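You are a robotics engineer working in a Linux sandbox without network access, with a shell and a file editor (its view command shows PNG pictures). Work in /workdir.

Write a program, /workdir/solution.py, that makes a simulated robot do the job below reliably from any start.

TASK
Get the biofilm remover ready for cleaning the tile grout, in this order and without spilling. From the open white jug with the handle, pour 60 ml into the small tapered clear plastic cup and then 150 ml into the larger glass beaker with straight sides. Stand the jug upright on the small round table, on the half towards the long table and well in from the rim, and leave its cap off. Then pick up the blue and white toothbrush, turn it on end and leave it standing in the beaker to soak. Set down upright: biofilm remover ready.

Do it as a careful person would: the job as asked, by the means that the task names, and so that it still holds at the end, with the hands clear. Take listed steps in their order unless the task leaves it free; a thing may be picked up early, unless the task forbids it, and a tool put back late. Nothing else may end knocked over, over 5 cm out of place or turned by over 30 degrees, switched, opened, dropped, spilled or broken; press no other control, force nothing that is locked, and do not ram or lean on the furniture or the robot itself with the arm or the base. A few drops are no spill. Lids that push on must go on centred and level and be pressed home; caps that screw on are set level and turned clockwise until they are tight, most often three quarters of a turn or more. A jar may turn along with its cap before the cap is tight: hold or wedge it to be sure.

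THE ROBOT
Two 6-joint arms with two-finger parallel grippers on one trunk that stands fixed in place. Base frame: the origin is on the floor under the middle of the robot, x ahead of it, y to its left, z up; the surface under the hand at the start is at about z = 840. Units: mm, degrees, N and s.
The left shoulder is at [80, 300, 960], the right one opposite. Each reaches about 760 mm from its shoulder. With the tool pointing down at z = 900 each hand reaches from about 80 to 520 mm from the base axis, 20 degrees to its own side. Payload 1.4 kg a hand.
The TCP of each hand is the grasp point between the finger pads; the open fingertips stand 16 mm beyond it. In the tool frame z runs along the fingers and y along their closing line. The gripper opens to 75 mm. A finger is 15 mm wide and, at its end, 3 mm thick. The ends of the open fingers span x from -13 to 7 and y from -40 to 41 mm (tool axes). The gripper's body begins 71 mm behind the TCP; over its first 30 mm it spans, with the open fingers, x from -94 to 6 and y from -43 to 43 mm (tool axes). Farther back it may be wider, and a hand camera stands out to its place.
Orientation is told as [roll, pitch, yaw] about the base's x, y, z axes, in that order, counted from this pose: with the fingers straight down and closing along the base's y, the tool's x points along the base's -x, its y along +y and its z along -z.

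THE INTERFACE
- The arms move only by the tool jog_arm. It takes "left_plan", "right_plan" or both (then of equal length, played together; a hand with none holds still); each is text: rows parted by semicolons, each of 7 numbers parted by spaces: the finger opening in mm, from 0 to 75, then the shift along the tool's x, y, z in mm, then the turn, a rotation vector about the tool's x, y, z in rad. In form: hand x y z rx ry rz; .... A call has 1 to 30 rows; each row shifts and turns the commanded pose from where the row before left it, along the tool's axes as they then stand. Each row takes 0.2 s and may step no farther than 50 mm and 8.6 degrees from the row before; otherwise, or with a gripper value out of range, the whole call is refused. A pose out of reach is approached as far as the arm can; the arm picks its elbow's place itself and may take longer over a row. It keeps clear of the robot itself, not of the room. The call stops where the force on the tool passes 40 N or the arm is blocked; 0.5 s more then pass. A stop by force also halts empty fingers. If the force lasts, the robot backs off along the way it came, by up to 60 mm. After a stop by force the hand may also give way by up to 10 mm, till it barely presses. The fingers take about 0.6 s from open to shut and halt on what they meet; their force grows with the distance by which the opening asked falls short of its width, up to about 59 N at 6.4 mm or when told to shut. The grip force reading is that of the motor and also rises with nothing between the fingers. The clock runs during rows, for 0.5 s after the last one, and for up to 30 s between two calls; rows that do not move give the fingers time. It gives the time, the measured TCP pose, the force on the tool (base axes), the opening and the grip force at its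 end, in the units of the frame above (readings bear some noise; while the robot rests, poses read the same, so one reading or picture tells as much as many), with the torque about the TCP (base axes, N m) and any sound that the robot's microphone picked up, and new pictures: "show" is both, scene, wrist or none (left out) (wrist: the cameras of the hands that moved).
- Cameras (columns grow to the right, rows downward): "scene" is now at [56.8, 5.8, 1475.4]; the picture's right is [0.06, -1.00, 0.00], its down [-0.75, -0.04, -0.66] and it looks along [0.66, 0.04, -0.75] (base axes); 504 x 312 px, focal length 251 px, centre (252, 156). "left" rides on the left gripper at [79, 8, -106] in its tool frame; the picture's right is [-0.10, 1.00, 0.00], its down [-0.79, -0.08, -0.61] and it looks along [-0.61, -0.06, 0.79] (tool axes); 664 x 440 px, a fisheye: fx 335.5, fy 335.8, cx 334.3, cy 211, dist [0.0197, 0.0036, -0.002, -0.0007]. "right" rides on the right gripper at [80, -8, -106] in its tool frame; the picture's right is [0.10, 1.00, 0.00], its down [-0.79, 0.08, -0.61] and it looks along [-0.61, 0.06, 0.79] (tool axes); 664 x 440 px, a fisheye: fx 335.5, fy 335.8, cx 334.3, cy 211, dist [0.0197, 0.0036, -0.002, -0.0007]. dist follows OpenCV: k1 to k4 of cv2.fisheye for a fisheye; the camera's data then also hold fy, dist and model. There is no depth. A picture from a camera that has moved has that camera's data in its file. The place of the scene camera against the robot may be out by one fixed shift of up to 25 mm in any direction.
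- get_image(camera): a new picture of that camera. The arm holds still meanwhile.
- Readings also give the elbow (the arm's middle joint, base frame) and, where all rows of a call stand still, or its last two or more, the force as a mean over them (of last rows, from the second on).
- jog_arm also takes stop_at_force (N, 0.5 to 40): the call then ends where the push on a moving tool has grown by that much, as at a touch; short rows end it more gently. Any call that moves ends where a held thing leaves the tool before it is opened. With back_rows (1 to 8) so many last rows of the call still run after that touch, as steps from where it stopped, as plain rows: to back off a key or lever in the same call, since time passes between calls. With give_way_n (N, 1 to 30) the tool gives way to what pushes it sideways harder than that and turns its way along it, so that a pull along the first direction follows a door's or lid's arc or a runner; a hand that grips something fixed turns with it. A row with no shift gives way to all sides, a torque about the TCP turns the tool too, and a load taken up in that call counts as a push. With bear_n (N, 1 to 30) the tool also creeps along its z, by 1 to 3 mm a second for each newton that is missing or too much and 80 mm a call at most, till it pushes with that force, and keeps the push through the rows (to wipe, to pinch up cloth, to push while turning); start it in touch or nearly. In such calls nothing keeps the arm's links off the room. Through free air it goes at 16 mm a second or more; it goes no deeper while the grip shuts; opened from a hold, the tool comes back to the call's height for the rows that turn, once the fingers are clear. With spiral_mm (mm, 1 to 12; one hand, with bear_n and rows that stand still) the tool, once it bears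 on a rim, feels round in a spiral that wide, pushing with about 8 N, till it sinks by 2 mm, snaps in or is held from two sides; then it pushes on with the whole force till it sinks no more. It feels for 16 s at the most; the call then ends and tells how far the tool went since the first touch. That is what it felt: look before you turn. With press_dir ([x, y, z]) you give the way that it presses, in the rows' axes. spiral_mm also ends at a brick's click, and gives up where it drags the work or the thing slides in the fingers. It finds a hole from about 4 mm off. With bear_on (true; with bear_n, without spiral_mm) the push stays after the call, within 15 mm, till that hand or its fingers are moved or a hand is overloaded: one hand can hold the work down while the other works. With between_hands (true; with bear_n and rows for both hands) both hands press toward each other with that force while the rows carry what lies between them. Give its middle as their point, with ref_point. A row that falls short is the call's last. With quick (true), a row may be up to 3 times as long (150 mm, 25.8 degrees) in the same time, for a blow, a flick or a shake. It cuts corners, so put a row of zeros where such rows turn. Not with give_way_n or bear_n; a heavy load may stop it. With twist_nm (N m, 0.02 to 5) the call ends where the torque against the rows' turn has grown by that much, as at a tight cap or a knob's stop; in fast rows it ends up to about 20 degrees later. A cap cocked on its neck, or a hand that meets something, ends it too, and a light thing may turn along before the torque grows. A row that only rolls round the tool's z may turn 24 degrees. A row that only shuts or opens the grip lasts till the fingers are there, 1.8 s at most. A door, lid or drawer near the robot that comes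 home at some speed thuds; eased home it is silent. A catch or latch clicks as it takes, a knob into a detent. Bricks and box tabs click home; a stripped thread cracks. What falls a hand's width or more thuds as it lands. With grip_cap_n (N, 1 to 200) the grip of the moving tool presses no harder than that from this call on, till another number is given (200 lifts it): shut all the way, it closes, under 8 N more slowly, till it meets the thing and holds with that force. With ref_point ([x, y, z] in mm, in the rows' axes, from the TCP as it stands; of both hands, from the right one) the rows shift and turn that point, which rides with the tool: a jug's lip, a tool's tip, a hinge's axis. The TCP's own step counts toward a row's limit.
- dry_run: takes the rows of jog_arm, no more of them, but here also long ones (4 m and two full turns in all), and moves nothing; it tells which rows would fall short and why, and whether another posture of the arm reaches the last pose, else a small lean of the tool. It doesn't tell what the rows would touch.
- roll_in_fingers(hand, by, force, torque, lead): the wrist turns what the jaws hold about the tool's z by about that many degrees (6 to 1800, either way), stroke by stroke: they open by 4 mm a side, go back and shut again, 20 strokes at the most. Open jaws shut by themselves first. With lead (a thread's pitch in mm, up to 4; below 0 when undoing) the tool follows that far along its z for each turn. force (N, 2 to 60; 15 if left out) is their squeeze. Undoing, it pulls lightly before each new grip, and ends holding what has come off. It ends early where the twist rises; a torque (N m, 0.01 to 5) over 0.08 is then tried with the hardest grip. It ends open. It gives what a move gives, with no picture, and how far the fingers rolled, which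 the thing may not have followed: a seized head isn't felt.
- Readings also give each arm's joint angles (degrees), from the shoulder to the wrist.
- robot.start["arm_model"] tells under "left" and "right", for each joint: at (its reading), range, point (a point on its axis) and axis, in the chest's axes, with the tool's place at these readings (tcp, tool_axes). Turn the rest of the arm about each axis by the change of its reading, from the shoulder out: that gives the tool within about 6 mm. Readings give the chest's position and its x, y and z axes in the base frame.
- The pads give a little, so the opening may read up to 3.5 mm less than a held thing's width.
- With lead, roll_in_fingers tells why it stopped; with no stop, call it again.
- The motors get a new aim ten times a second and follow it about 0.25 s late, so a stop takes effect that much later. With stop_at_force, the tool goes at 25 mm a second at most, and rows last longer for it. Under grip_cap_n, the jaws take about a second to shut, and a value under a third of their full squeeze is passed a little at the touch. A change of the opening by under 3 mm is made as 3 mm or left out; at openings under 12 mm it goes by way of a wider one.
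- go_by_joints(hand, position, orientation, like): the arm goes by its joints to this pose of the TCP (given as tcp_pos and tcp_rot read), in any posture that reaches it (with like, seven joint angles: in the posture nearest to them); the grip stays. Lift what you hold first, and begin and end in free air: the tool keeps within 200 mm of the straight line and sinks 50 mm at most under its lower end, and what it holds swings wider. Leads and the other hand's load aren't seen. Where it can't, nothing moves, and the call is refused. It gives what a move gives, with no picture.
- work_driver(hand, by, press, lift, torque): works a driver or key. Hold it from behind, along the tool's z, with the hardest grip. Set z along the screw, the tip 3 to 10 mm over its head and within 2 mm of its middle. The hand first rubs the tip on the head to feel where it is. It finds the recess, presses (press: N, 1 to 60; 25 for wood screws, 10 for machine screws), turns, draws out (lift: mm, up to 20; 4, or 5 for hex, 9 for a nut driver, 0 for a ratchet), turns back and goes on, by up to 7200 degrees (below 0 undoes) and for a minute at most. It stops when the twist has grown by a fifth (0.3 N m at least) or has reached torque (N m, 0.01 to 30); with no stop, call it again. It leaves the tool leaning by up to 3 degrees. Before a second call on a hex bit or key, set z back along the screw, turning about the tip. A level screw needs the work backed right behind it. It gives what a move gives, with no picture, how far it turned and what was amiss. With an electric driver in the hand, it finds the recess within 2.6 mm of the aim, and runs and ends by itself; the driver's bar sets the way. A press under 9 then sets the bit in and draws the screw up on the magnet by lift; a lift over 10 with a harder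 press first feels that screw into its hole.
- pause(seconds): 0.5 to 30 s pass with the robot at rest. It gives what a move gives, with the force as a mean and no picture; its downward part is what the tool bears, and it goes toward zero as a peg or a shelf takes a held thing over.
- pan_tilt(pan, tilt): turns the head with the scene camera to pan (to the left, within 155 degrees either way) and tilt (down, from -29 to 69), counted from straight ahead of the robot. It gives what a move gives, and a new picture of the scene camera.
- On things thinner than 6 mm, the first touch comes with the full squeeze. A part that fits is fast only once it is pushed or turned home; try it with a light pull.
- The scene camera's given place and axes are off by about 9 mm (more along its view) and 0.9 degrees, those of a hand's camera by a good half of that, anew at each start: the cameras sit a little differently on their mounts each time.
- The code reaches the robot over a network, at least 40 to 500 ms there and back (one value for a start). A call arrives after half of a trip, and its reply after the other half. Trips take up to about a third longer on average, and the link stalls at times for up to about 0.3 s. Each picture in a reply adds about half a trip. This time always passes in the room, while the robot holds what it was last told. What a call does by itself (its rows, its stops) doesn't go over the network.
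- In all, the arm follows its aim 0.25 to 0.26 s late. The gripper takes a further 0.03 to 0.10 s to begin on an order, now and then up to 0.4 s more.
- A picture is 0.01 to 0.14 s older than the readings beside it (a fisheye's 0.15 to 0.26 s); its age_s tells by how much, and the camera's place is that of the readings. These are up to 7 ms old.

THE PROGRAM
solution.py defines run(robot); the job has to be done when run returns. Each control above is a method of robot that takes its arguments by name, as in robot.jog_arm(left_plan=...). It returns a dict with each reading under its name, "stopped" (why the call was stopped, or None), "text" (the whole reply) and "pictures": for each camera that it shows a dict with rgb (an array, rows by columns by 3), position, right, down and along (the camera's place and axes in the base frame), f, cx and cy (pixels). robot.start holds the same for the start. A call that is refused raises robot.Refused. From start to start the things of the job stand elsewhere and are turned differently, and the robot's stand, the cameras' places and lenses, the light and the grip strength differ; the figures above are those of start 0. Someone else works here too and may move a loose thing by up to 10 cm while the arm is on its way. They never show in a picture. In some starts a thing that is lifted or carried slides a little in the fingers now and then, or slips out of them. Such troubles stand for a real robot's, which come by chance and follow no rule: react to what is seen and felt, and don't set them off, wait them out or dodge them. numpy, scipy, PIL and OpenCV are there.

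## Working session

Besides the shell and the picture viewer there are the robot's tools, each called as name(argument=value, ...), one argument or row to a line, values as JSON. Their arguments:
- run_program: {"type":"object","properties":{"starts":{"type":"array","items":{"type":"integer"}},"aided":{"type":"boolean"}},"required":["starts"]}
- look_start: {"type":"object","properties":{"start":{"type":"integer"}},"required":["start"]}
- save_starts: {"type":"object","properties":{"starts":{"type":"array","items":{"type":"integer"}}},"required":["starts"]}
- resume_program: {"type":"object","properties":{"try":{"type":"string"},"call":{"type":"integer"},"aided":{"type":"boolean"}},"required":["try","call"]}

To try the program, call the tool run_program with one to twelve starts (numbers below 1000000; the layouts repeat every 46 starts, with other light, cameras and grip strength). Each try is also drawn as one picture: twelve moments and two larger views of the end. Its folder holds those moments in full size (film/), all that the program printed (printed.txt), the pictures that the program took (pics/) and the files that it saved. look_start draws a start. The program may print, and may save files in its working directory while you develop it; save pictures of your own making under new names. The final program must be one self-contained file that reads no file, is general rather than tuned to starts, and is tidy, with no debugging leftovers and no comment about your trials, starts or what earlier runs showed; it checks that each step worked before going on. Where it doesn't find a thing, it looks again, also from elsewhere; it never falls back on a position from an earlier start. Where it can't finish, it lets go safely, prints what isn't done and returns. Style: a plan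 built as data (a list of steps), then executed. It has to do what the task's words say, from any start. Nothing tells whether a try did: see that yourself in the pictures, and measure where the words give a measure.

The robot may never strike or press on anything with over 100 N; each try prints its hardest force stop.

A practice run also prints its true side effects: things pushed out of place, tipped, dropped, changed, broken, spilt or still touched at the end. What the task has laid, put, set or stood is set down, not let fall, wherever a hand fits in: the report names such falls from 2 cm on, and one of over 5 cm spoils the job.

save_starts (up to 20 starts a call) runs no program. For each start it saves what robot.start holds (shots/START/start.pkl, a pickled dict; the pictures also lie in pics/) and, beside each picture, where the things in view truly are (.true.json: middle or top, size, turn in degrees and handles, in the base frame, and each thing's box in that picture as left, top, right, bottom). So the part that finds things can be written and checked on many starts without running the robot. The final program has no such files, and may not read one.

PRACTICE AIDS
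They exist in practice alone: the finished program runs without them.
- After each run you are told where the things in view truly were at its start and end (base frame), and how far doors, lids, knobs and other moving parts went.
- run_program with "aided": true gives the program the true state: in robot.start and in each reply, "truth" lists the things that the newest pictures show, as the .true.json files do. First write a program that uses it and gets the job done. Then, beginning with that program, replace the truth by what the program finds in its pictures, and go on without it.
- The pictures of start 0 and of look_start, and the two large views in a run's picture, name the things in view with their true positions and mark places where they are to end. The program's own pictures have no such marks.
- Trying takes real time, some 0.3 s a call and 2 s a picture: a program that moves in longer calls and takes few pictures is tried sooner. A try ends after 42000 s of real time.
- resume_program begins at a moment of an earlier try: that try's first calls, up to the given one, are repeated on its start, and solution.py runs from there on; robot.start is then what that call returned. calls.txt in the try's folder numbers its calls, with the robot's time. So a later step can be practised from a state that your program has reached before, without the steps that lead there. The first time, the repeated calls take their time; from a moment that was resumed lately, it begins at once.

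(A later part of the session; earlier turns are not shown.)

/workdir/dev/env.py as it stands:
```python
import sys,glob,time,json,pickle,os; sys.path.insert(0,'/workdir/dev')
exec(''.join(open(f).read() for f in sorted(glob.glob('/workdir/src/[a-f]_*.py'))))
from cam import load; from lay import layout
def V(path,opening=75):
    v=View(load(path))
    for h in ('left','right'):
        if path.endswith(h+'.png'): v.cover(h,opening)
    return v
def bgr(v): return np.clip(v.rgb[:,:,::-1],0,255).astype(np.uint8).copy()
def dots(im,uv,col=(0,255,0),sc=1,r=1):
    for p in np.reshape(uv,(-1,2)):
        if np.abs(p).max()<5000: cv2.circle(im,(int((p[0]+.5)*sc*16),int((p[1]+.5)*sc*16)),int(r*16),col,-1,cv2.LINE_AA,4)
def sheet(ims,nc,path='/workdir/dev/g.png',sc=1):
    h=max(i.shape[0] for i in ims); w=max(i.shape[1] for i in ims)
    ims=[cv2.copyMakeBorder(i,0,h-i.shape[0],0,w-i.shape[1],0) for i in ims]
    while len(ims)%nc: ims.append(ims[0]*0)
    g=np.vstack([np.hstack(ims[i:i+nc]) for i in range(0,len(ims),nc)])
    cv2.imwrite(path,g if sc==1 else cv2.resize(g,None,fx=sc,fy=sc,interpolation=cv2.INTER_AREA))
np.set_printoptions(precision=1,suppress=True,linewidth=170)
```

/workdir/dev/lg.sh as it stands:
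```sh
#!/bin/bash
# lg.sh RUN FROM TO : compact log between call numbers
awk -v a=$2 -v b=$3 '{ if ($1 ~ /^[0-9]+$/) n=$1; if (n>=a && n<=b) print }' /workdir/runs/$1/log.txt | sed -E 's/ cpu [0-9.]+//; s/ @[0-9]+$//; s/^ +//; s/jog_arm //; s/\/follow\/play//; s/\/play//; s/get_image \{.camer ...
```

```bash
cd /workdir; cat src/e_plan.py
```

```text
# ---------------------------------------------------------------- planning: free moves and looks

PARK = {'left': (np.array([300.0, 380.0, 1030.0]), aim(15, 80)),
        'right': (np.array([250.0, -520.0, 1030.0]), aim(-48, 80))}


def joint_line(hand, start, goal):
    """Poses, each a short step from the last, on the way along which all joints turn evenly."""
    first, last = joints(hand, start)[0], joints(hand, goal)[0]
    coarse = [chain(hand, q)[0] for q in np.linspace(first, last, 9)]
    steps = max(max(gap(a, b) / [36, 6.5]) for a, b in zip(coarse, coarse[1:]))
    return [chain(hand, q)[0] for q in np.linspace(first, last, int(8 * steps) + 2)[1:]]


def clearance_of(cloud, posts, tree):
    """Least distance of points from the table, the posts and the other arm's points."""
    return min(room(cloud, posts), cloud[:, 2].min() - TABLE, tree.query(cloud, distance_upper_bound=60)[0].min() - 15)


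def plan_travel(arm, goal, posts, other):
    """Poses, in the motors' terms like the goal, of a way that keeps an arm off the table, the posts and the other arm."""
    hand, start, tree = arm.hand, arm.read, cKDTree(other)

    def clearance(pose):
        return clearance_of(arm_cloud(hand, arm.as_true(pose)), posts, tree)

    def drawn_in(pose, back, up):
        return shifted(pose, up * UP + back * towards(bearing(ARM_BASE[hand] - pose[0])))

    def leg(a, b):
        key = id(a), id(b)
        if key not in legs:
            way = joint_line(hand, a, b)
            legs[key] = way, min(map(clearance, way))
        return legs[key]

    detours = ((0, 60), (50, 50), (110, 30), (50, 140), (150, 110), (220, 60))
    firsts, lasts = ([[]] + [[pose] for pose in (drawn_in(end, *detour) for detour in detours) if ease(hand, pose) > 3]
                     for end in (start, goal))
    halfway = (joints(hand, start)[0] + joints(hand, goal)[0]) / 2 + [0, -10, -10, 0, 0, 0]
    scattered = [chain(hand, q)[0] for q in halfway + np.random.default_rng(0).normal(0, 20, (24, 6))]
    middles = [[], [PARK[hand]]] + [[pose] for pose in scattered if ease(hand, pose) > 3 and clearance(pose) > 40]
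    routes = sorted(([start] + first + middle + last + [goal] for first in firsts for middle in middles for last in lasts),
                    key=lambda stops: sum(50 + np.linalg.norm(b[0] - a[0]) for a, b in zip(stops, stops[1:])))
    wanted, best, legs = min(25.0, clearance(start) - 2, clearance(goal) - 2), (0.0, None), {}
    for stops in routes:
        ways, rooms = zip(*(leg(a, b) for a, b in zip(stops, stops[1:])))
        if min(rooms) >= wanted:
            return sum(ways, [])
        best = max(best, (min(rooms), sum(ways, [])), key=lambda one: one[0])
    if best[1] is None:
        raise Trouble('the %s arm has no clear way' % hand)
    return best[1]


def camera_at(hand, spot, azimuth, dip):
    """Tool pose that puts the hand's camera on a spot."""
    rot = aim(azimuth, dip)
    return spot - rot @ CAMERA_ON_TOOL[hand], rot


def plan_look(arm, target, azimuth, distance, slope, posts, other):
    """A pose whose camera sees a point from as near as may be to an azimuth, a distance and a slope."""
    tree = cKDTree(other)
    options = [(abs(aside) + farther / 3 + 1.5 * abs(steeper) + 0.6 * abs(askew), aside, farther, steeper, askew)
               for aside in range(-60, 61, 10) for farther in range(0, 301, 25)
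               for steeper in (-16, -8, 0, 8) for askew in (-20, 0, 20)]
    for _, aside, farther, steeper, askew in sorted(options):
        sight = aim(azimuth + aside, slope + steeper)[:, 2]
        pose = camera_at(arm.hand, target - (distance + farther) * sight, azimuth + aside + askew, slope + steeper + 27)
        if ease(arm.hand, arm.as_read(pose)) > 12 and clearance_of(arm_cloud(arm.hand, pose), posts, tree) > 40:
            return pose
    raise Trouble('the %s hand has no place to look from' % arm.hand)


# ---------------------------------------------------------------- planning: taking the jug

def body_grip(depth, dip):
    """The tool in the jug's frame, across the body from behind, so far ahead of the jug's back."""
    return np.array([depth - 63.5, 0.0, 122.0 - 0.9 * dip]), aim(0, dip)


BODY_GRIPS = [body_grip(depth, dip) for depth in (46, 37) for dip in (13, 0)]


def neck_grip(azimuth, dip):
    return NECK - 7 * UP - 3 * towards(azimuth), aim(azimuth, dip)


def approach(jug, grip):
    """The tool well behind the jug and a little high, just behind it, and in the grip."""
    pose, outside = compose(jug, grip), grip[0][0] + 63.5 + 16
    return [shifted(pose, high * UP - back * jug[1][:, 0]) for back, high in ((outside + 42, 28), (outside + 14, 3), (0, 0))]


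def can_take(jug, grip, posts, spare=12.0):
    """Whether the right hand can go in and out behind the jug, and lift it."""
    poses = approach(jug, grip)
    return (min(ease('right', pose) for pose in poses + [shifted(poses[-1], 70 * UP)]) > spare
            and min(room(place(pose, HAND_CLOUD), posts) for pose in poses) > spare - 2)


def plan_twist(jug, body, posts, table):
    """One stroke that turns the standing jug by its neck towards where a body grip can take it.

    It is given as a grip and the jug's poses; None if the neck is out of reach.
    """
    heading, best = heading_of(jug), (np.inf, None)
    slides = [np.zeros(3)] + [far * towards(way) for far in (12, 24) for way in range(0, 360, 45)]

    def handy(pose):
        return (ease('right', pose) > 14 and ease('right', backed(pose, 50)) > 6
                and room(place(pose, HAND_CLOUD), posts) > 20)

    grips = [(max(0.0, 50 - abs(abs(azimuth) - 90)) * weight + 5 * (dip < 30), neck_grip(azimuth, dip))
             for dip, weight in ((38, 0.3), (28, 0.7)) for azimuth in range(-170, 181, 10)]
    grips = [(awkward, grip) for awkward, grip in grips if handy(compose(jug, grip))]
    for sense in (-1, 1):
        good = [can_take((jug[0], rz(heading + sense * angle)), body, posts) for angle in range(0, 360, 4)]
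        need = 4 * max(range(4, 90), key=lambda k: sum(good[k - 3:k + 4]) - k / 90)
        for slide in slides:
            way = [(jug[0] + slide * min(1.0, angle / min(need, 50)), rz(heading + sense * angle))
                   for angle in np.linspace(0, need, need // 7 + 2)]
            feet = np.vstack([place(pose, JUG_FOOT) for pose in way[1:]])
            cost = (8 * max(0.0, 16 - min(room(feet, posts), inside(table, feet).min())) + np.linalg.norm(slide)
                    + 0.3 * need + 30 * (not can_take(way[-1], body, posts)))
            for awkward, grip in grips:
                if cost + awkward < best[0]:
                    count = next((k for k, pose in enumerate(way) if not handy(compose(pose, grip))), len(way))
                    left = need * (len(way) - count) / (len(way) - 1)
                    if count > 2:
                        best = min(best, (cost + awkward + left + 15 * (left > 15), (grip, way[:count])), key=lambda one: one[0])
    return best[1]


def plan_stand(grip, posts, table, brush, barred):
    """Poses for the jug on the small table's half towards the long table, the best first.

    They keep away from the rim, the barred spots and other things, most of all from the vessels,
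    and leave the hand room to take the toothbrush.
    """
    spots = place(table, block((-36, 170), (-150, 150), (0, 0), 12)[::2])
    spots = spots[~within(spots + UP, [(*spot[:2], 30, 2) for spot in barred])]
    others = [post for post in posts if post[3] > 30]
    vessels = [post for post in others if post[3] < 150]
    grips = [g for g in UPENDING_GRIPS + MOVING_GRIPS if first_grip(brush, [g], others, 10) is not None][:6:5]
    hands = [place(compose(brush, g), hand_cloud(BRUSH_OPENING)) for g in grips]
    found = []
    for spot in spots[inside(table, spots) > 95]:
        ahead = place(invert(table), spot)[0]
        for heading in radial(spot) + np.arange(-70, 81, 10):
            jug = (spot, rz(heading))
            foot = place(jug, JUG_FOOT)
            free, rim = room(foot, posts), inside(table, foot).min()
            if free > 10 and rim > 45:
                handy = max([room(hand, posts_of('jug', jug)) for hand in hands], default=30.0)
                crowded = 0.08 * max(0, 30 - free) ** 2 + 0.12 * max(0, 40 - room(foot, vessels)) ** 2
                found.append((crowded + max(0, 15 - ahead) + max(0, -ahead) + max(0, 22 - handy) + 10 * max(0, 12 - handy)
                              + 0.3 * max(0, 95 - rim) + 0.1 * abs(heading - radial(spot)), jug))
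    return (jug for _, jug in sorted(found, key=lambda one: one[0]) if can_take(jug, grip, posts))


# ---------------------------------------------------------------- planning: the pours

LIP_GAP, LIP_AHEAD = 26.0, 2.0


class Stance:
    """The jug by the place of its lip, its heading, the side that it tips to (from the spout) and its tilt."""

    def __init__(self, lip, heading, side, tilt):
        self.lip, self.heading, self.side, self.tilt = np.array(lip, float), heading, side, tilt

    def but(self, **changes):
        return Stance(**{**vars(self), **changes})

    def toward(self, other, share):
        return Stance(**{k: v + share * (getattr(other, k) - v) for k, v in vars(self).items()})

    def pose(self):
        rot = rz(self.heading + self.side) @ ry(self.tilt) @ rz(-self.side)
        return self.lip - rot @ lip_on_jug(self.side), rot

    def raised(self, by):
        return self.but(lip=self.lip + by * UP)


def lip_on_jug(side):
    return NECK + NECK_RADIUS * towards(side)


def upright(jug, side):
    """The stance of an upright jug."""
    return Stance(place(jug, lip_on_jug(side)), heading_of(jug), side, 0.0)


def beside(stance):
    """The upright jug where a tilted one has its body."""
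    return upright((on_table(place(stance.pose(), [0, 0, 70])), rz(stance.heading)), stance.side)


class Site:
    """What the held jug has to keep clear of: the low things, which it is lifted over, and the pail."""

    def __init__(self, places, grip):
        self.grip, self.cloud = grip, np.vstack([JUG_CLOUD, place(grip, HAND_CLOUD)])
        self.pail = places['pail'][0]
        self.low = [post for name in places if name not in ('pail', 'jug') for post in posts_of(name, places[name])]

    def spare(self, stance):
        return ease('right', compose(stance.pose(), self.grip))

    def free(self, stance):
        return THINGS['pail'].room(place(stance.pose(), self.cloud) - self.pail)

    def cleared(self, stance, margin):
        """A stance raised to clear the low things by a margin, which grows with the distance from the lip."""
        points = place(stance.pose(), self.cloud)
        margins = margin + 0.055 * np.linalg.norm(points - stance.lip, axis=1)
        return stance.raised(max(0.0, lift(points, self.low, margins, margins)))

    def carry(self, start, goal):
        """Stances from one to another, lifted so that the whole way between them is clear; None if there is none."""
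        legs = int(max(np.linalg.norm((goal.lip - start.lip)[:2]) / 90, abs(goal.heading - start.heading) / 25,
                       abs(goal.tilt - start.tilt) / 22)) + 1
        wanted = max(0.0, min(12.0, self.free(start) - 3, self.free(goal) - 3))
        reach = min(0.0, self.spare(start) - 15, self.spare(goal) - 15)
        for detour in (0, 30, 60, 90, 120):
            fine = []
            for share in np.linspace(0, 1, 4 * legs + 1):
                stance = start.toward(goal, share)
                stance = stance.but(lip=stance.lip - detour * math.sin(math.pi * share) * towards(radial(stance.lip)))
                fine.append(stance.raised(TABLE - place(stance.pose(), self.cloud)[:, 2].min()))
            lifts = [max(38.0, lift(place(stance.pose(), self.cloud), self.low, 22.0, 28.0)) for stance in fine]
            way = [fine[k].raised(max(lifts[max(0, k - 4):k + 5])) for k in range(0, len(fine), 4)]
            between = [way[k // 4].toward(way[min(legs, k // 4 + 1)], k % 4 / 4) for k in range(1, len(fine))]
            if min(map(self.free, between)) > wanted and min(map(self.spare, way)) > max(reach, -25.0):
                return way
        return None


class Pour:
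    """A way of pouring: the lip stays over the middle of a vessel, as low as the jug and the hand allow."""

    def __init__(self, site, name, spot, heading, side):
        self.site, self.name, self.spot, self.heading, self.side = site, name, spot, heading, side
        self.onset = float(np.interp(side, [20, 40, 60, 80, 100], [55.5, 59.2, 65.3, 72.9, 79.7]))
        self.ml_a_degree = float(np.interp(side, [20, 60, 90], [36, 30, 28]))
        self.onset += (name == 'beaker') * 60 / self.ml_a_degree
        self.lip = on_table(spot, THINGS[name].height + LIP_GAP) + LIP_AHEAD * towards(heading + side)
        self.lip = max((self.at(self.onset + more).lip for more in (2, 8)), key=lambda lip: lip[2])

    def at(self, tilt):
        margin = np.interp(self.onset - tilt, [0, 30], [7, 15])
        return self.site.cleared(Stance(self.lip, self.heading, self.side, tilt), margin)

    def poised(self):
        """Half tilted and a little high, where the holding hand's camera sees the vessel too."""
        stance = self.at(44.0)
        return stance.raised(max(0.0, self.lip[2] + 25 - stance.lip[2]))

    def stances(self):
        return [self.poised()] + [self.at(self.onset + more) for more in (-9, 2, 8)]


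def plan_pours(site, name, vessel, short=0.0):
    """Cost and way of the pours that clear everything, the lowest and roomiest first.

    Where the arm cannot bring the lip over the vessel's middle, the pours fall a little short of it.
    """
    ahead, found = radial(vessel), []
    others = [post for post in site.low if np.hypot(*(post[:2] - vessel[:2])) > 20]
    for side in range(30, 101, 5):
        for heading in ahead + np.arange(-51, 45, 3):
            rough = Stance(on_table(vessel, 115), heading, side, 48 + 0.3 * side)
            if site.spare(rough) > -8 and site.free(rough) > -15:
                pour = Pour(site, name, vessel, heading, side)
                stances = pour.stances()[1:]
                spare, free = min(map(site.spare, stances)), min(map(site.free, stances))
                if spare > 0 and free > 3:
                    slack = min(room(place(stance.pose(), site.cloud), others) for stance in stances)
                    found.append((pour.lip[2] - TABLE + 0.3 * abs(90 - side) + 0.1 * abs(heading - ahead) + 8 * short
                                  + (max(0, 20 - free) ** 2 + max(0, 16 - spare) ** 2) / 8 + max(0, 28 - slack) ** 2 / 16, pour))
    if not found and short < 12:
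        return plan_pours(site, name, vessel - 4 * towards(ahead - 30), short + 4)
    return sorted(found, key=lambda one: one[0])


def plan_watch(arm, vessel, busy, posts, side, nearest):
    """A pose for the left hand from which it sees into a vessel (x, y, radius, height) against the bare table.

    The hand and its line of sight keep clear of the busy points; it lies near a side (an azimuth) if one is given.
    """
    tree, foot = cKDTree(busy), on_table(vessel)
    others = [post for post in posts if np.hypot(post[0] - vessel[0], post[1] - vessel[1]) > 1]
    options = []
    for azimuth in range(80, 205, 5):
        astray = 0.0 if side is None else max(0.0, abs(azimuth - side) - 12)
        marks = foot + block((-0.8 * vessel[2],) * 2, (-15, 15), (0.2 * vessel[3], 0.55 * vessel[3]))[::2] @ rz(azimuth).T
        for height in (110, 135, 160, 185, 210):
            for distance in range(nearest, 480, 12):
                eye = foot + distance * towards(azimuth) + height * UP
                dip = math.degrees(math.atan2(height, distance - vessel[2])) + 7
                poses = [camera_at('left', eye, azimuth + 180 + askew, dip) for askew in (0, -7, 7)]
                pose = next((pose for pose in poses if ease('left', arm.as_read(pose)) > 12), None)
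                if pose is not None:
                    rays = eye + (marks - eye)[:, None] * np.linspace(0.1, 1.5, 30)[:, None]
                    hits = within(rays, others)
                    hidden = tree.query(rays[:, :16].reshape(-1, 3), distance_upper_bound=16)[0].min() < 15
                    options.append((math.hypot(distance, height) + 4 * max(0, 42 - dip) + 300 * hidden + 8 * astray
                                    + 130 * hits[:, :19].any(1).mean() + 150 * hits[:, 19:].any(1).mean(), pose))
    for _, pose in sorted(options, key=lambda one: one[0]):
        cloud = arm_cloud('left', pose)
        if room(cloud, posts) > 25 and tree.query(cloud, distance_upper_bound=45)[0].min() > 40:
            return pose
    raise Trouble('the left hand has no place to watch from')


# ---------------------------------------------------------------- planning: the toothbrush

def brush_grip(along, azimuth, dip, lean=0.0):
    """The tool in the toothbrush's frame, on the blue grip, with the fingertips just on the table."""
    rot = rx(lean) @ aim(azimuth, dip)
    tips = np.array([[7.0, 0.0, 16.0], [-13.0, 0.0, 16.0]]) @ rot.T
    return np.array([along, 0.0, 0.0]) - tips[np.argmin(tips[:, 2])], rot


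# With the first grips the hand can stand the brush head down; with the others it can only move it on the table.
UPENDING_GRIPS = [brush_grip(-42, 180, dip, lean) for lean in (0, 7, -7, 13, -13) for dip in (98, 91)]
MOVING_GRIPS = [brush_grip(along, azimuth, dip) for alongs in ((-28, -10), (-55,)) for dip in (62, 55, 48, 41, 34)
                for along in alongs for azimuth in (180, 0)]
BRUSH_HOVER = 38.0


def elbow_room(pose, posts):
    """The right arm's distance from the tall things."""
    return room(arm_cloud('right', pose), [post for post in posts if post[3] > 150])


def first_grip(brush, grips, posts, spare):
    """The first of the grips with which the right hand can come down on the toothbrush and lift it, with most room."""
    able = []
    for grip in grips:
        pose = compose(brush, grip)
        if (ease('right', pose) > spare and ease('right', shifted(pose, 45 * UP)) > spare / 2
                and room(place(pose, hand_cloud(BRUSH_OPENING)), posts) > 8):
            able.append((min(25.0, elbow_room(pose, posts)), grip))
    return max(able, key=lambda one: one[0])[1] if able else None


def plan_relay(now, grip, posts, table):
    """A place to lay the held toothbrush from which it can be taken with an upending grip, with little turning."""
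    spots = place(table, block((-340, 200), (-240, 240), (0, 0), 16)[::2])
    spots = spots[(inside(table, spots) > 40) & (np.linalg.norm((spots - ARM_BASE['right'])[:, :2], axis=1) < 580)]
    found = []
    for spot in spots:
        for heading in range(0, 360, 15):
            brush = (spot, rz(heading))
            cloud = place(brush, BRUSH_CLOUD)
            free = min(room(cloud, posts), inside(table, cloud).min())
            if free > 22 and first_grip(brush, [grip], posts, 16) is not None:
                for rank, second in enumerate(UPENDING_GRIPS[::2]):
                    if first_grip(brush, [second], posts, 16) is not None:
                        poses = [compose(brush, g) for g in (grip, second)]
                        spare = min(ease('right', pose) for pose in poses)
                        wide = min(elbow_room(pose, posts) for pose in poses)
                        found.append((5 * rank + max(0, 40 - spare) + 0.5 * max(0, 50 - free) + 0.5 * max(0, 60 - wide)
                                      + 0.3 * max(0, 80 - inside(table, spot)) + 0.4 * abs(wrap(heading - heading_of(now))), brush))
                        break
    if not found:
        raise Trouble('there is no place to lay the toothbrush for a new grip')
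    return min(found, key=lambda one: one[0])[1]


def plan_brush_way(start, goal, grip, posts, other, table):
    """Poses of a clear way for the hand with the toothbrush, which stays low and well within the table's rim."""
    tree, brush, line = cKDTree(other), place(invert(grip), BRUSH_CLOUD), [start] + joint_line('right', start, goal)

    def way(bends, count):
        """The straight way bent by half a wave and a whole one, with the hand turning early or late."""
        for share in np.linspace(0, 1, count):
            half, whole = math.sin(math.pi * share), math.sin(2 * math.pi * share)
            along = np.clip(share + half * bends[6], 0, 0.9999) * (len(line) - 1)
            rot = turn(half * bends[7:]) @ blend(line[int(along)], line[int(along) + 1], along % 1)[1]
            yield start[0] + share * (goal[0] - start[0]) + half * bends[:3] + whole * bends[3:6], rot

    def clearance(pose):
        cloud = np.vstack([arm_cloud('right', pose), place(pose, brush)])
        return min(clearance_of(cloud, posts, tree), 3 * ease('right', pose))

    def merit(bends):
        poses = list(way(bends, 17))
        middles = np.array([place(pose, brush.mean(0)) for pose in poses])
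        high, margin = middles[:, 2] - TABLE, inside(table, middles)
        risk = np.maximum(0, 110 - margin) ** 2 / 50 + np.maximum(0, 45 + high / 4 - margin) ** 2 + high / 2
        return (-sum(max(0.0, 30 - clearance(pose)) ** 2 for pose in poses[1:-1]) - risk.mean()
                - np.linalg.norm(np.diff(middles, axis=0), axis=1).sum() / 10 - np.abs(bends[7:]).sum() / 3)

    spread = [50, 50, 40, 25, 25, 20, 0.15, 10, 10, 10]
    for high in (40, 140, 260):
        bends = refine(lambda sets: np.array(list(map(merit, sets))), np.r_[0, 0, high, np.zeros(7)], spread, 11, 88)[0]
        poses = list(way(bends, 25))
        if min(map(clearance, poses)) > min(14.0, clearance(start) - 3, clearance(goal) - 3):
            return poses[1:]
    raise Trouble('the toothbrush has no clear way')


def head_down(tip, azimuth, lean):
    """The toothbrush's pose with the tip of its head at a point, its handle leaning along an azimuth."""
    rot = rz(azimuth) @ ry(90 + lean) @ rx(180)
    return tip - rot @ BRUSH_TIP, rot


def dipped(beaker, azimuth, high, lean=0.0):
    """The toothbrush's pose with its head so high over a beaker's foot; where it leans, its head is drawn back."""
    return head_down(beaker + high * UP + (4 - 1.4 * lean) * towards(azimuth), azimuth, lean)


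def plan_dip(beaker, grip, posts):
    """The azimuth from which the hand has most room to lower the toothbrush into the beaker."""
    found = []
    for azimuth in radial(beaker) + np.arange(-50, 51, 5):
        poses = [compose(dipped(beaker, azimuth, high, lean), grip) for high, lean in ((120, 0), (50, 0), (0, 0), (0, 8))]
        poses.append(shifted(poses[-1], 20 * UP - 95 * towards(azimuth)))
        spare = min(ease('right', pose) for pose in poses)
        free = min(room(place(pose, hand_cloud(BRUSH_OPENING)), posts) for pose in poses)
        found.append((min(spare, 25) + min(free, 35) - 100 * (spare < -8 or free < 4), azimuth))
    value, azimuth = max(found)
    if value < -20:
        raise Trouble('the hand cannot reach over the beaker')
    return azimuth
```

```bash
cd /workdir; cat src/a_kin.py
```

```text
"""Doses the biofilm remover into the cup and the beaker, stands the jug back and puts the toothbrush in to soak.

Lengths are in mm, angles in degrees, poses are (position, rotation matrix) in the robot's base frame.
"""
import contextlib
import math
import time

import cv2
import numpy as np
from scipy.ndimage import gaussian_filter1d, median_filter
from scipy.optimize import least_squares
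from scipy.spatial import cKDTree
from scipy.spatial.transform import Rotation


class Trouble(Exception):
    """A step could not be done."""


# ---------------------------------------------------------------- kinematics

TABLE = 840.0
UP = np.array([0.0, 0.0, 1.0])
FINGERS_DOWN = np.diag([-1.0, 1.0, -1.0])
ARM_BASE = {'left': np.array([60.0, 300.0, 960.0]), 'right': np.array([60.0, -300.0, 960.0])}
SHOULDER, UPPER_ARM, FOREARM, ELBOW_OFFSET, WRIST = 20.0, 264.0, 252.2, 13.77, 74.0
WRIST_TO_TCP = np.array([44.0, 0.0, 166.3])
JOINT_LOW = np.array([-148.0, -88.0, 15.0, -88.0, -88.0, -118.0])
JOINT_HIGH = np.array([148.0, 118.0, 175.0, 88.0, 88.0, 118.0])
STIFFNESS = np.array([80.0, 80.0, 80.0, 10.0, 10.0, 10.0])
CAMERA_ON_TOOL = {'left': np.array([79.0, 8.0, -106.0]), 'right': np.array([80.0, -8.0, -106.0])}


def rx(angle):
    c, s = math.cos(math.radians(angle)), math.sin(math.radians(angle))
    return np.array([[1, 0, 0], [0, c, -s], [0, s, c]])


def ry(angle):
    c, s = math.cos(math.radians(angle)), math.sin(math.radians(angle))
    return np.array([[c, 0, s], [0, 1, 0], [-s, 0, c]])


def rz(angle):
    c, s = math.cos(math.radians(angle)), math.sin(math.radians(angle))
    return np.array([[c, -s, 0], [s, c, 0], [0, 0, 1]])


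def turn(vector):
    return Rotation.from_rotvec(np.radians(vector)).as_matrix()


def turn_of(matrix):
    return np.degrees(Rotation.from_matrix(matrix).as_rotvec())


def wrap(angle):
    return (angle + 180.0) % 360.0 - 180.0


def bearing(vector):
    return math.degrees(math.atan2(vector[1], vector[0]))


def towards(azimuth):
    return rz(azimuth)[:, 0]


def on_table(xy, height=0.0):
    return np.array([xy[0], xy[1], TABLE + height])


def aim(azimuth, dip):
    """Tool rotation with the fingers along an azimuth, dipped below level, closing horizontally."""
    return rz(azimuth) @ ry(dip - 90) @ FINGERS_DOWN


def from_angles(roll, pitch, yaw):
    return rz(yaw) @ ry(pitch) @ rx(roll) @ FINGERS_DOWN


def angles_of(rot):
    """Roll, pitch and yaw of a tool rotation; sound also where the fingers are level."""
    m = rot @ FINGERS_DOWN
    yaw, pitch = bearing(m[:, 0]), math.degrees(math.atan2(-m[2, 0], math.hypot(m[0, 0], m[1, 0])))
    return [bearing((ry(-pitch) @ rz(-yaw) @ m)[1:, 1]), pitch, yaw]


def compose(a, b):
    return a[0] + a[1] @ b[0], a[1] @ b[1]


def invert(a):
    return -a[1].T @ a[0], a[1].T


def place(pose, points):
    return pose[0] + np.asarray(points, float) @ pose[1].T


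def blend(a, b, share):
    return a[0] + share * (b[0] - a[0]), a[1] @ turn(share * turn_of(a[1].T @ b[1]))


def chain(hand, q):
    """Tool pose, and a point on each joint's axis with its direction."""
    yaw = rz(q[0])
    shoulder = ARM_BASE[hand] + SHOULDER * yaw[:, 0]
    elbow = shoulder + UPPER_ARM * (yaw @ ry(q[1]))[:, 2]
    wrist = elbow + FOREARM * (yaw @ ry(q[1] + q[2] - ELBOW_OFFSET))[:, 2]
    link = yaw @ ry(q[1] + q[2] + q[3])
    centre = wrist + WRIST * link[:, 2]
    rot = link @ rx(q[4]) @ rz(q[5])
    points = np.array([ARM_BASE[hand], shoulder, elbow, wrist, centre, centre])
    axes = np.array([UP, yaw[:, 1], yaw[:, 1], yaw[:, 1], link[:, 0], rot[:, 2]])
    return (centre + rot @ WRIST_TO_TCP, rot), points, axes


def joints(hand, pose):
    """Joint angles for a tool pose, and the reach that is left to spare."""
    centre = pose[0] - pose[1] @ WRIST_TO_TCP - ARM_BASE[hand]
    yaw = bearing(centre)
    m = rz(-yaw) @ pose[1]
    slope = math.degrees(math.atan2(m[0, 2], m[2, 2]))
    slope += 360 * (slope < -60)
    out = math.hypot(centre[0], centre[1]) - SHOULDER - WRIST * math.sin(math.radians(slope))
    high = centre[2] - WRIST * math.cos(math.radians(slope))
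    span = math.hypot(out, high)
    bend = math.acos(min(1.0, max(-1.0, (span ** 2 - UPPER_ARM ** 2 - FOREARM ** 2) / (2 * UPPER_ARM * FOREARM))))
    lean = math.degrees(math.atan2(out, high)
                        - math.atan2(FOREARM * math.sin(bend), UPPER_ARM + FOREARM * math.cos(bend)))
    elbow = math.degrees(bend) + ELBOW_OFFSET
    swing = math.degrees(math.asin(min(1.0, max(-1.0, -m[1, 2]))))
    roll = math.degrees(math.atan2(m[1, 0], m[1, 1]))
    return np.array([yaw, lean, elbow, slope - lean - elbow, swing, roll]), UPPER_ARM + FOREARM - span


def ease(hand, pose):
    """How far a pose lies within the arm's limits: in mm of reach, a degree of a joint counting as 2 mm."""
    q, spare = joints(hand, pose)
    return min(spare, 2 * np.min(JOINT_HIGH - q), 2 * np.min(np.delete(q - JOINT_LOW, 2)))


def within_reach(hand, pose, spare):
    """A pose, or the one next to it by the joints that has so much ease."""
    if ease(hand, pose) >= spare:
        return pose
    q = joints(hand, pose)[0]
    bend = max(0.0, ELBOW_OFFSET + 2 * math.degrees(math.acos(1 - spare / (UPPER_ARM + FOREARM))) - q[2])
    return chain(hand, np.clip(q + bend * np.array([0, -0.5, 1, -0.5, 0, 0]), JOINT_LOW + spare / 2, JOINT_HIGH - spare / 2))[0]


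def gap(a, b):
    """How far apart two poses are, in mm and in degrees."""
    return np.array([np.linalg.norm(b[0] - a[0]), np.linalg.norm(turn_of(a[1].T @ b[1]))])


def give(hand, q, centre_of_mass):
    """Degrees by which each joint yields to one newton hanging at a point of the tool."""
    pose, points, axes = chain(hand, q)
    torque = np.sum(axes * np.cross(place(pose, centre_of_mass) - points, -UP), axis=1) / 1000
    return np.degrees(torque / STIFFNESS)
```

```bash
cd /workdir; dev/lg.sh 032_start110 40 175 170 | head -190
```

```text
40 IMG right grasp_jug/g/close_look/picture
. locate jug 0.61 moved [3.2 -1.3 6.3] turn [-0.2 1.1 -0.5]
. close_look True offset [-3.1 0.8 -7. ]
41 t=106.3 right follow/steer [479.9, -227.7, 960.6] w 74.9 
42 IMG right grasp_jug/g/close_look/picture
. locate jug 0.68 moved [0.9 3.4 2.3] turn [-1.3 0.8 -0.4]
. close_look True offset [-3.8 -2.7 -10.1]
43 t=107.9 right settle/steer [483.7, -224.6, 960.8] w 74.9 
44 t=108.6 right settle/steer [481.2, -224.5, 961.5] w 74.9 
45 t=110.2 right follow/steer [537.3, -174.2, 966.6] w 74.9 
46 t=111.6 right grasp_jug/grip [540.2, -176.4, 968.3] w 60.5 
47 IMG right grasp_jug/g/see_load/picture
. locate jug 0.78 moved [-6.9 -0. -1.9] turn [0.6 -2. 0. ]
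. see_load True grip [-12.2 -4.5 111.9] pivot [0.9 14.9 0.1]
48 t=113.0 go_by_joints right <genexpr>/turn_joints/jump [544.3, -174.8, 993.9] w 60.5 
49 IMG right carry/g/see_load/picture
. locate jug 0.81 moved [0. -0.1 -0.6] turn [0.2 -0.2 -0.1]
. see_load True grip [-12.1 -4.4 112.5] pivot [0.8 15.2 0.2]
## pour ('cup', 60.0)
50 t=118.3 left travel/steer [584.6, 52.8, 1044.9] w 74.9 
51 t=119.5 pause right g/watch/wait [545.2, -174.1, 999.6] w 60.5 
52 IMG left g/watch/look/picture
. register 1.00 1.65 turn [1.4 2. 0.5] shift [-6.1 21.8 -2.8]
. nudge cap -0.00 moved [0. 0.] err [-5.8 8.4] 
. nudge cup 0.58 moved [-0.4 2.5] err [1.6 14.7] 
. nudge glimpse 0.60
. misses cup False
. misses beaker False
. locate cup 0.60 moved [-0.5 1.3 0.3] turn 
. watch ## WATCH cup az 129 dist 333 high 208
. prepare ## PLAN cup side 90 heading -14 lip z 94 onset 76.3 grip [-12.1 -4.4 112.5]
53 t=122.0 go_by_joints right <genexpr>/turn_joints/jump [544.9, -174.9, 1003.1] w 60.5 
54 IMG right carry/g/see_load/picture
. locate jug 0.83 moved [-0.1 -0.3 -5. ] turn [-0. -0.1 -0.4]
. see_load True grip [-11.9 -4.3 117.5] pivot [0.8 15.2 0.6]
55 t=123.4 go_by_joints right <genexpr>/turn_joints/jump [574.6, -176.4, 1015.2] w 60.5 
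56 IMG right carry/g/see_load/picture
. locate jug 0.80 moved [0.5 0.2 -5.4] turn [-0.1 0.4 0.3]
. see_load True grip [-12.3 -4.4 122.9] pivot [0.8 14.8 0.4]
57 t=124.8 go_by_joints right <genexpr>/turn_joints/jump [602.9, -172.4, 1008.2] w 60.5 
58 IMG right carry/g/see_load/picture
. locate jug 0.85 moved [-0.1 0. -1.5] turn [-0. -0.2 -0. ]
. see_load True grip [-12.3 -4.4 124.4] pivot [0.9 15. 0.4]
59 t=126.3 go_by_joints right <genexpr>/turn_joints/jump [640.8, -164.9, 1015.8] w 60.5 
60 IMG right carry/g/see_load/picture
. locate jug 0.77 moved [-0.6 0.2 -2.1] turn [-0. -0.7 0.2]
. see_load True grip [-11.6 -4.4 126.5] pivot [0.8 15.7 0.2]
61 t=127.8 go_by_joints right <genexpr>/turn_joints/jump [643.0, -155.3, 1017.6] w 60.5 
62 IMG right carry/g/see_load/picture
. locate jug 0.74 moved [-0. -0.2 -1.4] turn [0. 0.1 0.3]
. see_load True grip [-11.7 -4.6 127.9] pivot [0.8 15.7 -0.2]
63 t=129.2 go_by_joints right <genexpr>/turn_joints/jump [646.4, -141.1, 1016.1] w 60.5 
64 IMG right carry/g/see_load/picture
. locate jug 0.77 moved [0.1 0.2 0.1] turn [-0.1 0.2 -0. ]
. see_load True grip [-11.7 -4.7 127.6] pivot [0.9 15.6 -0.2]
65 REFUSED go_by_joints it found no way there; nothing moved {'hand': 'right', 'position': [652.7702409105566, -129.99920016777673, 1066.0047587992053], 'orientation': [-
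66 t=130.6 go_by_joints right turn_joints/jump/jump [650.5, -133.7, 1009.5] w 60.5 
67 REFUSED go_by_joints it found no way there; nothing moved {'hand': 'right', 'position': [652.7702409105566, -129.99920016777673, 1066.0047587992053], 'orientation': [-
68 t=131.5 go_by_joints right jump/jump/jump [652.3, -131.6, 1009.9] w 60.5 
69 REFUSED go_by_joints it found no way there; nothing moved {'hand': 'right', 'position': [652.7702409105566, -129.99920016777673, 1066.0047587992053], 'orientation': [-
70 t=132.3 go_by_joints right jump/jump/jump [653.7, -131.2, 1011.6] w 60.5 
71 REFUSED go_by_joints it found no way there; nothing moved {'hand': 'right', 'position': [652.7702409105566, -129.99920016777673, 1066.0047587992053], 'orientation': [-
## TROUBLE the jug met something on its way
72 t=133.2 go_by_joints right <genexpr>/turn_joints/jump [653.7, -131.1, 1011.6] w 60.5 
73 IMG right carry/g/see_load/picture
. locate jug 0.83 moved [-0.1 -0.5 -0.7] turn [0.1 0.3 0. ]
. see_load True grip [-11.8 -4.9 128.5] pivot [0.9 15.3 -0.4]
74 t=134.7 go_by_joints right <genexpr>/turn_joints/jump [649.7, -154.4, 1017.9] w 60.5 
75 IMG right carry/g/see_load/picture
. locate jug 0.76 moved [-0.1 0.3 0.7] turn [-0.1 -0.4 0.4]
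. see_load True grip [-11.6 -4.9 127.8] pivot [0.9 15.8 -0.7]
76 t=136.2 go_by_joints right <genexpr>/turn_joints/jump [643.8, -168.6, 1014.6] w 60.5 
77 IMG right carry/g/see_load/picture
. locate jug 0.77 moved [-0. -0.1 -2.1] turn [-0.2 1.1 -0.1]
. see_load True grip [-11.7 -4.8 129.8] pivot [1.3 14.8 -0.5]
78 t=139.9 left travel/steer [306.4, 355.6, 1037.9] w 74.9 
79 t=141.7 go_by_joints right <genexpr>/turn_joints/jump [643.8, -171.2, 1081.3] w 60.5 
80 IMG right carry/g/see_load/picture
. locate jug 0.82 moved [0. -0.1 3.3] turn [0.3 -0.9 -0.3]
. see_load True grip [-11.8 -4.6 126.6] pivot [0.8 15.6 -0.3]
81 t=143.2 go_by_joints right <genexpr>/turn_joints/jump [628.5, -158.3, 1073.2] w 60.5 
82 IMG right carry/g/see_load/picture
. locate jug 0.85 moved [0.5 0.1 2.3] turn [-0.2 0.5 -0.1]
. see_load True grip [-12.3 -4.7 124.2] pivot [0.9 15. -0.2]
83 t=144.7 go_by_joints right <genexpr>/turn_joints/jump [618.8, -145.5, 1070.0] w 60.5 
84 IMG right carry/g/see_load/picture
. locate jug 0.84 moved [-0. -0. 0.2] turn [-0. 0.1 -0. ]
. see_load True grip [-12.2 -4.6 124. ] pivot [0.9 15. -0.1]
85 t=146.1 go_by_joints right <genexpr>/turn_joints/jump [612.2, -124.7, 1071.2] w 60.5 
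86 IMG right carry/g/see_load/picture
. locate jug 0.79 moved [-0.1 -0.1 -0.2] turn [-0. -0. -0.1]
. see_load True grip [-12.1 -4.7 124.3] pivot [0.9 15. -0.1]
87 t=147.6 go_by_joints right <genexpr>/turn_joints/jump [616.5, -113.0, 1067.7] w 60.5 
88 t=148.6 go_by_joints right <genexpr>/turn_joints/jump [610.8, -97.9, 1069.6] w 60.5 
89 IMG right carry/g/see_load/picture
. locate jug 0.81 moved [-0.2 -0.7 -3.3] turn [0.7 -0.2 -0.2]
. see_load True grip [-11.4 -4.6 127.6] pivot [0.8 15.7 0.1]
90 t=150.1 go_by_joints right <genexpr>/turn_joints/jump [611.9, -98.5, 1003.1] w 60.5 
91 t=150.9 go_by_joints right <genexpr>/turn_joints/jump [613.4, -99.1, 993.6] w 60.5 
92 t=151.7 go_by_joints right <genexpr>/turn_joints/jump [612.7, -96.9, 978.2] w 60.5 
93 t=152.6 go_by_joints right <genexpr>/turn_joints/jump [612.5, -97.7, 976.4] w 60.5 
94 t=153.3 go_by_joints right <genexpr>/turn_joints/jump [611.8, -97.6, 975.3] w 60.5 
95 t=154.1 go_by_joints right stand_jug/release_jug/jump [612.3, -98.7, 975.0] w 60.5 
96 t=155.4 right leave_jug/grip [612.7, -99.4, 976.4] w 72.0 STOPPED stopped in row 1 (right hand): the force on the tool passed its limit at 40 N (the readings are from 
97 t=157.4 right follow/steer [578.8, -196.3, 992.9] w 74.9 
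98 t=159.5 right travel/steer [514.2, -195.8, 1023.9] w 74.9 
99 IMG right see/look_at/look/picture
. register 1.00 2.62 turn [0.8 -0. -2.8] shift [-5.6 1.9 0.2]
. nudge brush 2.19 moved [-2.1 -0.1] err [0.4 9.1] 0
. nudge beaker 0.33 moved [-0.9 0.2] err [1.3 13.4] 
. nudge cup 0.20 moved [0.3 -6.8] err [2.1 6.9] 
. nudge jug 0.90 moved [3.1 3.1] err [1.4 7.7] -0
. search jug 0.84 err [9.9 17.2] 2
. nudge jug 0.90 moved [1.3 1.3] err [2.1 8.6] -0
. find jug True err [2.1 8.6] -0
100 t=162.5 left travel/steer [305.6, 354.8, 1036.7] w 74.9 
101 t=166.3 right travel/steer [253.0, -521.3, 1027.5] w 74.9 
102 t=167.4 pan_tilt right _att2/attempt/survey [253.0, -521.3, 1027.3] w 74.9 
. find_table [698.8 -187. 840. ] 45 0.93
. search pail 0.75 err [11. 7.6] 
. find pail True err [11. 7.6] 
. search jug 1.01 err [11.4 5.7] -1
. find jug True err [11.4 5.7] -1
. search brush 1.60 err [10.6 8.4] 0
. find brush True err [10.6 8.4] 0
. search cap 0.52 err [-0.4 8.5] 
. find cap True err [-0.4 8.5] 
103 t=174.9 left travel/steer [526.0, 56.6, 1021.5] w 74.9 
104 IMG left survey/look_at/look/picture
. register 0.80 1.93 turn [1.6 2. 0.6] shift [1.2 18.3 2.5]
. nudge jug 0.87 moved [-1.3 2.4] err [10.1 8.1] -1
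. nudge brush 2.14 moved [-3.2 -5. ] err [7.4 3.4] -0
105 t=177.9 left travel/steer [472.7, -15.7, 1008.0] w 74.9 
106 IMG left survey/look_at/look/picture
. register 0.81 1.89 turn [1.8 2.5 0. ] shift [-0.1 15.1 2.6]
. nudge jug 0.89 moved [-0.6 0.3] err [10. 7.4] -1
. nudge brush 2.13 moved [-0.5 -0.5] err [8.2 4.9] -1
. nudge cap 0.50 moved [-3.3 14.5] err [-3.7 23. ] 
107 t=183.2 left travel/steer [306.4, 361.2, 1030.9] w 74.9 
. search beaker 0.35 err [8.3 9.8] 
. find beaker True err [8.3 9.8] 
. search cup 0.13 err [6.9 -110.4] 
. find cup True err [6.9 -110.4] 
108 t=189.9 right travel/steer [518.6, -197.6, 1022.2] w 74.9 
109 IMG right see/look_at/look/picture
. register 0.98 2.52 turn [0.7 0.2 -2.9] shift [2.8 2. 0.7]
. nudge jug 0.85 moved [7.7 7.7] err [17.9 15. ] 1
. nudge brush 2.20 moved [0.7 3. ] err [9.1 8.1] 0
. nudge beaker 0.29 moved [1.5 1.5] err [9.8 11.3] 
. nudge cup -0.09 moved [-8.8 10.3] err [-1.9 -100.1] 
. search jug 0.89 err [2.5 7.7] -1
. nudge jug 0.87 moved [3. 3.] err [10.1 16. ] 1
. find jug True err [2.5 7.7] -1
110 t=206.1 right travel/steer [570.8, -199.6, 981.4] w 74.9 
111 t=206.9 right follow/steer [571.5, -199.6, 977.7] w 74.9 
112 IMG right grasp_jug/g/close_look/picture
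. locate jug 0.74 moved [2.4 5.1 13.6] turn [-0.5 1.4 -0.9]
. close_look True offset [-1.7 -5.5 -13.6]
113 t=208.9 right follow/steer [583.2, -170.2, 968.9] w 74.9 
114 IMG right grasp_jug/g/close_look/picture
. locate jug 0.83 moved [-1.4 0.9 -0.9] turn [-0.7 -0.2 -0.5]
. close_look True offset [-0. -6.5 -13. ]
115 t=210.5 right settle/steer [582.2, -168.6, 963.4] w 74.9 
116 t=211.3 right settle/steer [580.8, -167.6, 961.5] w 74.9 
117 t=212.8 right follow/steer [604.6, -98.9, 965.9] w 74.9 
118 t=214.2 right grasp_jug/grip [607.6, -98.7, 968.2] w 60.7 
119 IMG right grasp_jug/g/see_load/picture
. locate jug 0.80 moved [-5.1 -4.6 -2.1] turn [1.5 -1.7 -0.1]
. see_load True grip [-11.3 -3.3 112.1] pivot [1.1 15. 0.3]
120 t=215.7 go_by_joints right <genexpr>/turn_joints/jump [609.3, -89.4, 1011.3] w 60.7 
121 IMG right carry/g/see_load/picture
. locate jug 0.80 moved [-0.2 0.1 -3. ] turn [0.3 -0.3 0.1]
. see_load True grip [-11.3 -3.5 115.2] pivot [1.3 15.4 0.2]
122 t=222.4 left travel/steer [627.2, 47.8, 1019.0] w 74.9 
123 t=223.6 pause right g/watch/wait [609.5, -89.3, 1010.9] w 60.7 
124 IMG left g/watch/look/picture
. register 1.00 0.81 turn [1.5 2. 0.5] shift [-3.1 23. -5.7]
. nudge cap -0.00 moved [0. 0.] err [-10.2 18.3] 
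. nudge cup 0.05 moved [-15.6 -2.8] err [-16.5 -112.1] 
. nudge glimpse 0.03
. misses cup ## MISSED
. misses beaker False
125 t=227.8 left travel/steer [452.2, -119.3, 1017.9] w 74.9 
126 IMG left find_vessels/look_at/look/picture
. register 1.00 1.09 turn [1.6 1.5 -0.2] shift [-2. 19.2 -5.8]
. nudge cap 0.55 moved [-6.1 6.6] err [-16.3 24.9] 
. nudge beaker 0.50 moved [0.6 0.3] err [2. 12.1] 
. nudge cup 0.08 moved [12.6 -9.8] err [11.6 -119.1] 
127 t=231.0 left travel/steer [533.0, 16.6, 1011.4] w 74.9 
128 IMG left find_vessels/look_at/look/picture
```

View /workdir/runs/032_start110/film.png

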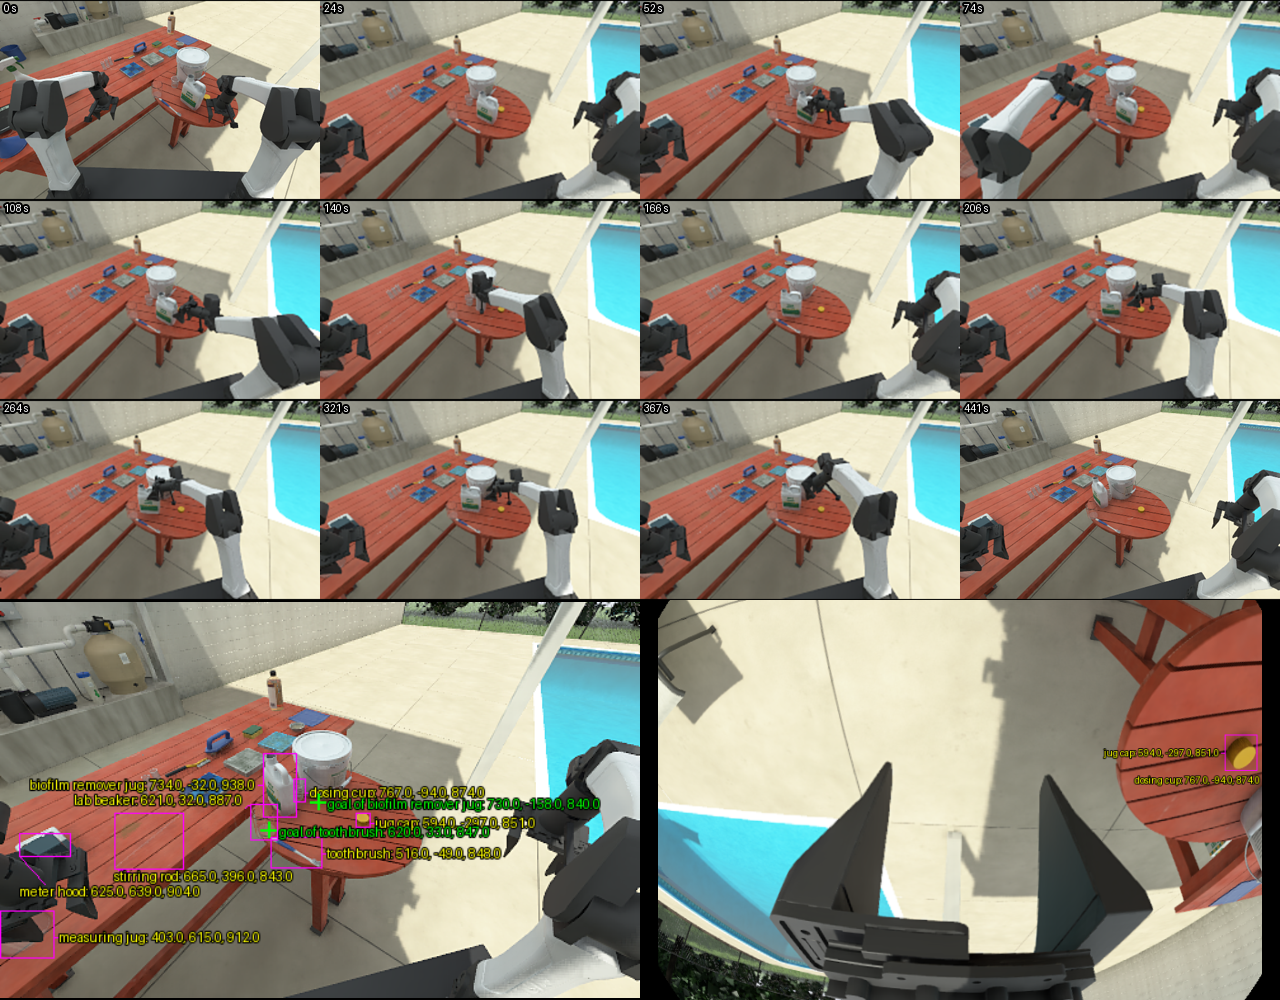

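```bash
cd /workdir; grep -n "REFUSED" runs/032_start110/log.txt | cut -c1-330 | head -4; cat dev/rec.py; echo; for d in runs/03[0-2]_*; do n=$(grep -c REFUSED $d/log.txt); [ $n -gt 0 ] && echo $d $n; done
```

```text
161: 65 REFUSED go_by_joints it found no way there; nothing moved {'hand': 'right', 'position': [652.7702409105566, -129.99920016777673, 1066.0047587992053], 'orientation': [-79.43642915470996, -47.4728462464662, 52.53315345652578]} @366
163: 67 REFUSED go_by_joints it found no way there; nothing moved {'hand': 'right', 'position': [652.7702409105566, -129.99920016777673, 1066.0047587992053], 'orientation': [-79.43642915470996, -47.4728462464662, 52.53315345652578]} @369
165: 69 REFUSED go_by_joints it found no way there; nothing moved {'hand': 'right', 'position': [652.7702409105566, -129.99920016777673, 1066.0047587992053], 'orientation': [-79.43642915470996, -47.4728462464662, 52.53315345652578]} @372
167: 71 REFUSED go_by_joints it found no way there; nothing moved {'hand': 'right', 'position': [652.7702409105566, -129.99920016777673, 1066.0047587992053], 'orientation': [-79.43642915470996, -47.4728462464662, 52.53315345652578]} @375
exec(open('/workdir/dev/env.py').read())
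TRUE=dict(jug='biofilm remover jug',beaker='lab beaker',cup='dosing cup',brush='toothbrush',cap='jug cap')
from cam import with_pics
def REC(d): return with_pics(f'/workdir/runs/{d}')
def rpy(r): return rz(r[2])@ry(r[1])@rx(r[0])@FINGERS_DOWN
def readpose(r,h): return np.array(r[h+'_tcp_pos']),rpy(r[h+'_tcp_rot'])
def tr(r,n):
    for t in r.get('truth') or []:
        if t['name']==TRUE.get(n,n): return t
def true_jug(t,R0):
    c=np.array(t['centre']); hv=np.array(t['handles'][0])-c
    def res(w):
        R=turn(w)@R0
        return np.r_[R@[-28.5,0,84]-hv,1.5*wrap(bearing(-R[:,0])-t['yaw']),1.5*(math.degrees(math.acos(min(1,R[2,2])))-t['tilt'])]
    R=turn(least_squares(res,np.zeros(3)+1e-2).x)@R0
    return c-R@[0,0,98],R
def RV(d,n,R=None):
    """view of call n with the pose that the program believed, and the record"""
    R=R or REC(d); r=[x for x in R if x['n']==n][0]; cam=r['pic'][:-4].split('_')[-1]; v=View(load(r['pic'])); v.reported=v.pose
    if cam!='scene':
        last=[x for x in R if x['n']<=n and 'time_s' in x][-1]; v.read=readpose(last,cam); v.pivot=v.read[0]; v.cover(cam,last[cam+'_width'])
        v.mount=compose(invert(v.read),v.reported); v.tool=compose(v.read,r['error'][cam]) if 'error' in r else (v.read[0]+r['fix'][cam][0],v.read[1]@r['fix'][cam][1]); v.pivot=v.tool[0]; v.pose=compose(v.tool,v.mount); v.time=last['time_s']
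    return v,r
def truths(R,n):
    T={}
    for x in R:
        if x['n']<=n:
            for t in x.get('truth') or []: T[t['name']]=t
    out={k:(on_table(T[v]['centre']),rz(T[v]['yaw']+180*(k=='jug'))) for k,v in TRUE.items() if v in T}
    if 'pail handle' in T: out['pail']=(on_table(T['pail handle']['pivot']),rz(0))
    return out
def show(im,v,thing,pose,col=(0,255,0),sc=1,r=.7):
    eye=place(invert(pose),v.pose[0]); o=thing.outline(eye)
    if len(o): dots(im,v.project(place(pose,o[:,:3])),col,sc,r)
    else: dots(im,v.project(place(pose,thing.marks(eye)[0][1])),col,sc,r)
def crop(im,uv,w=100,h=None):
    h=h or w; u,v=np.clip(uv,[w,h],[im.shape[1]-w,im.shape[0]-h]).astype(int); return im[v-h:v+h,u-w:u+w].copy()

runs/032_start110 4
```

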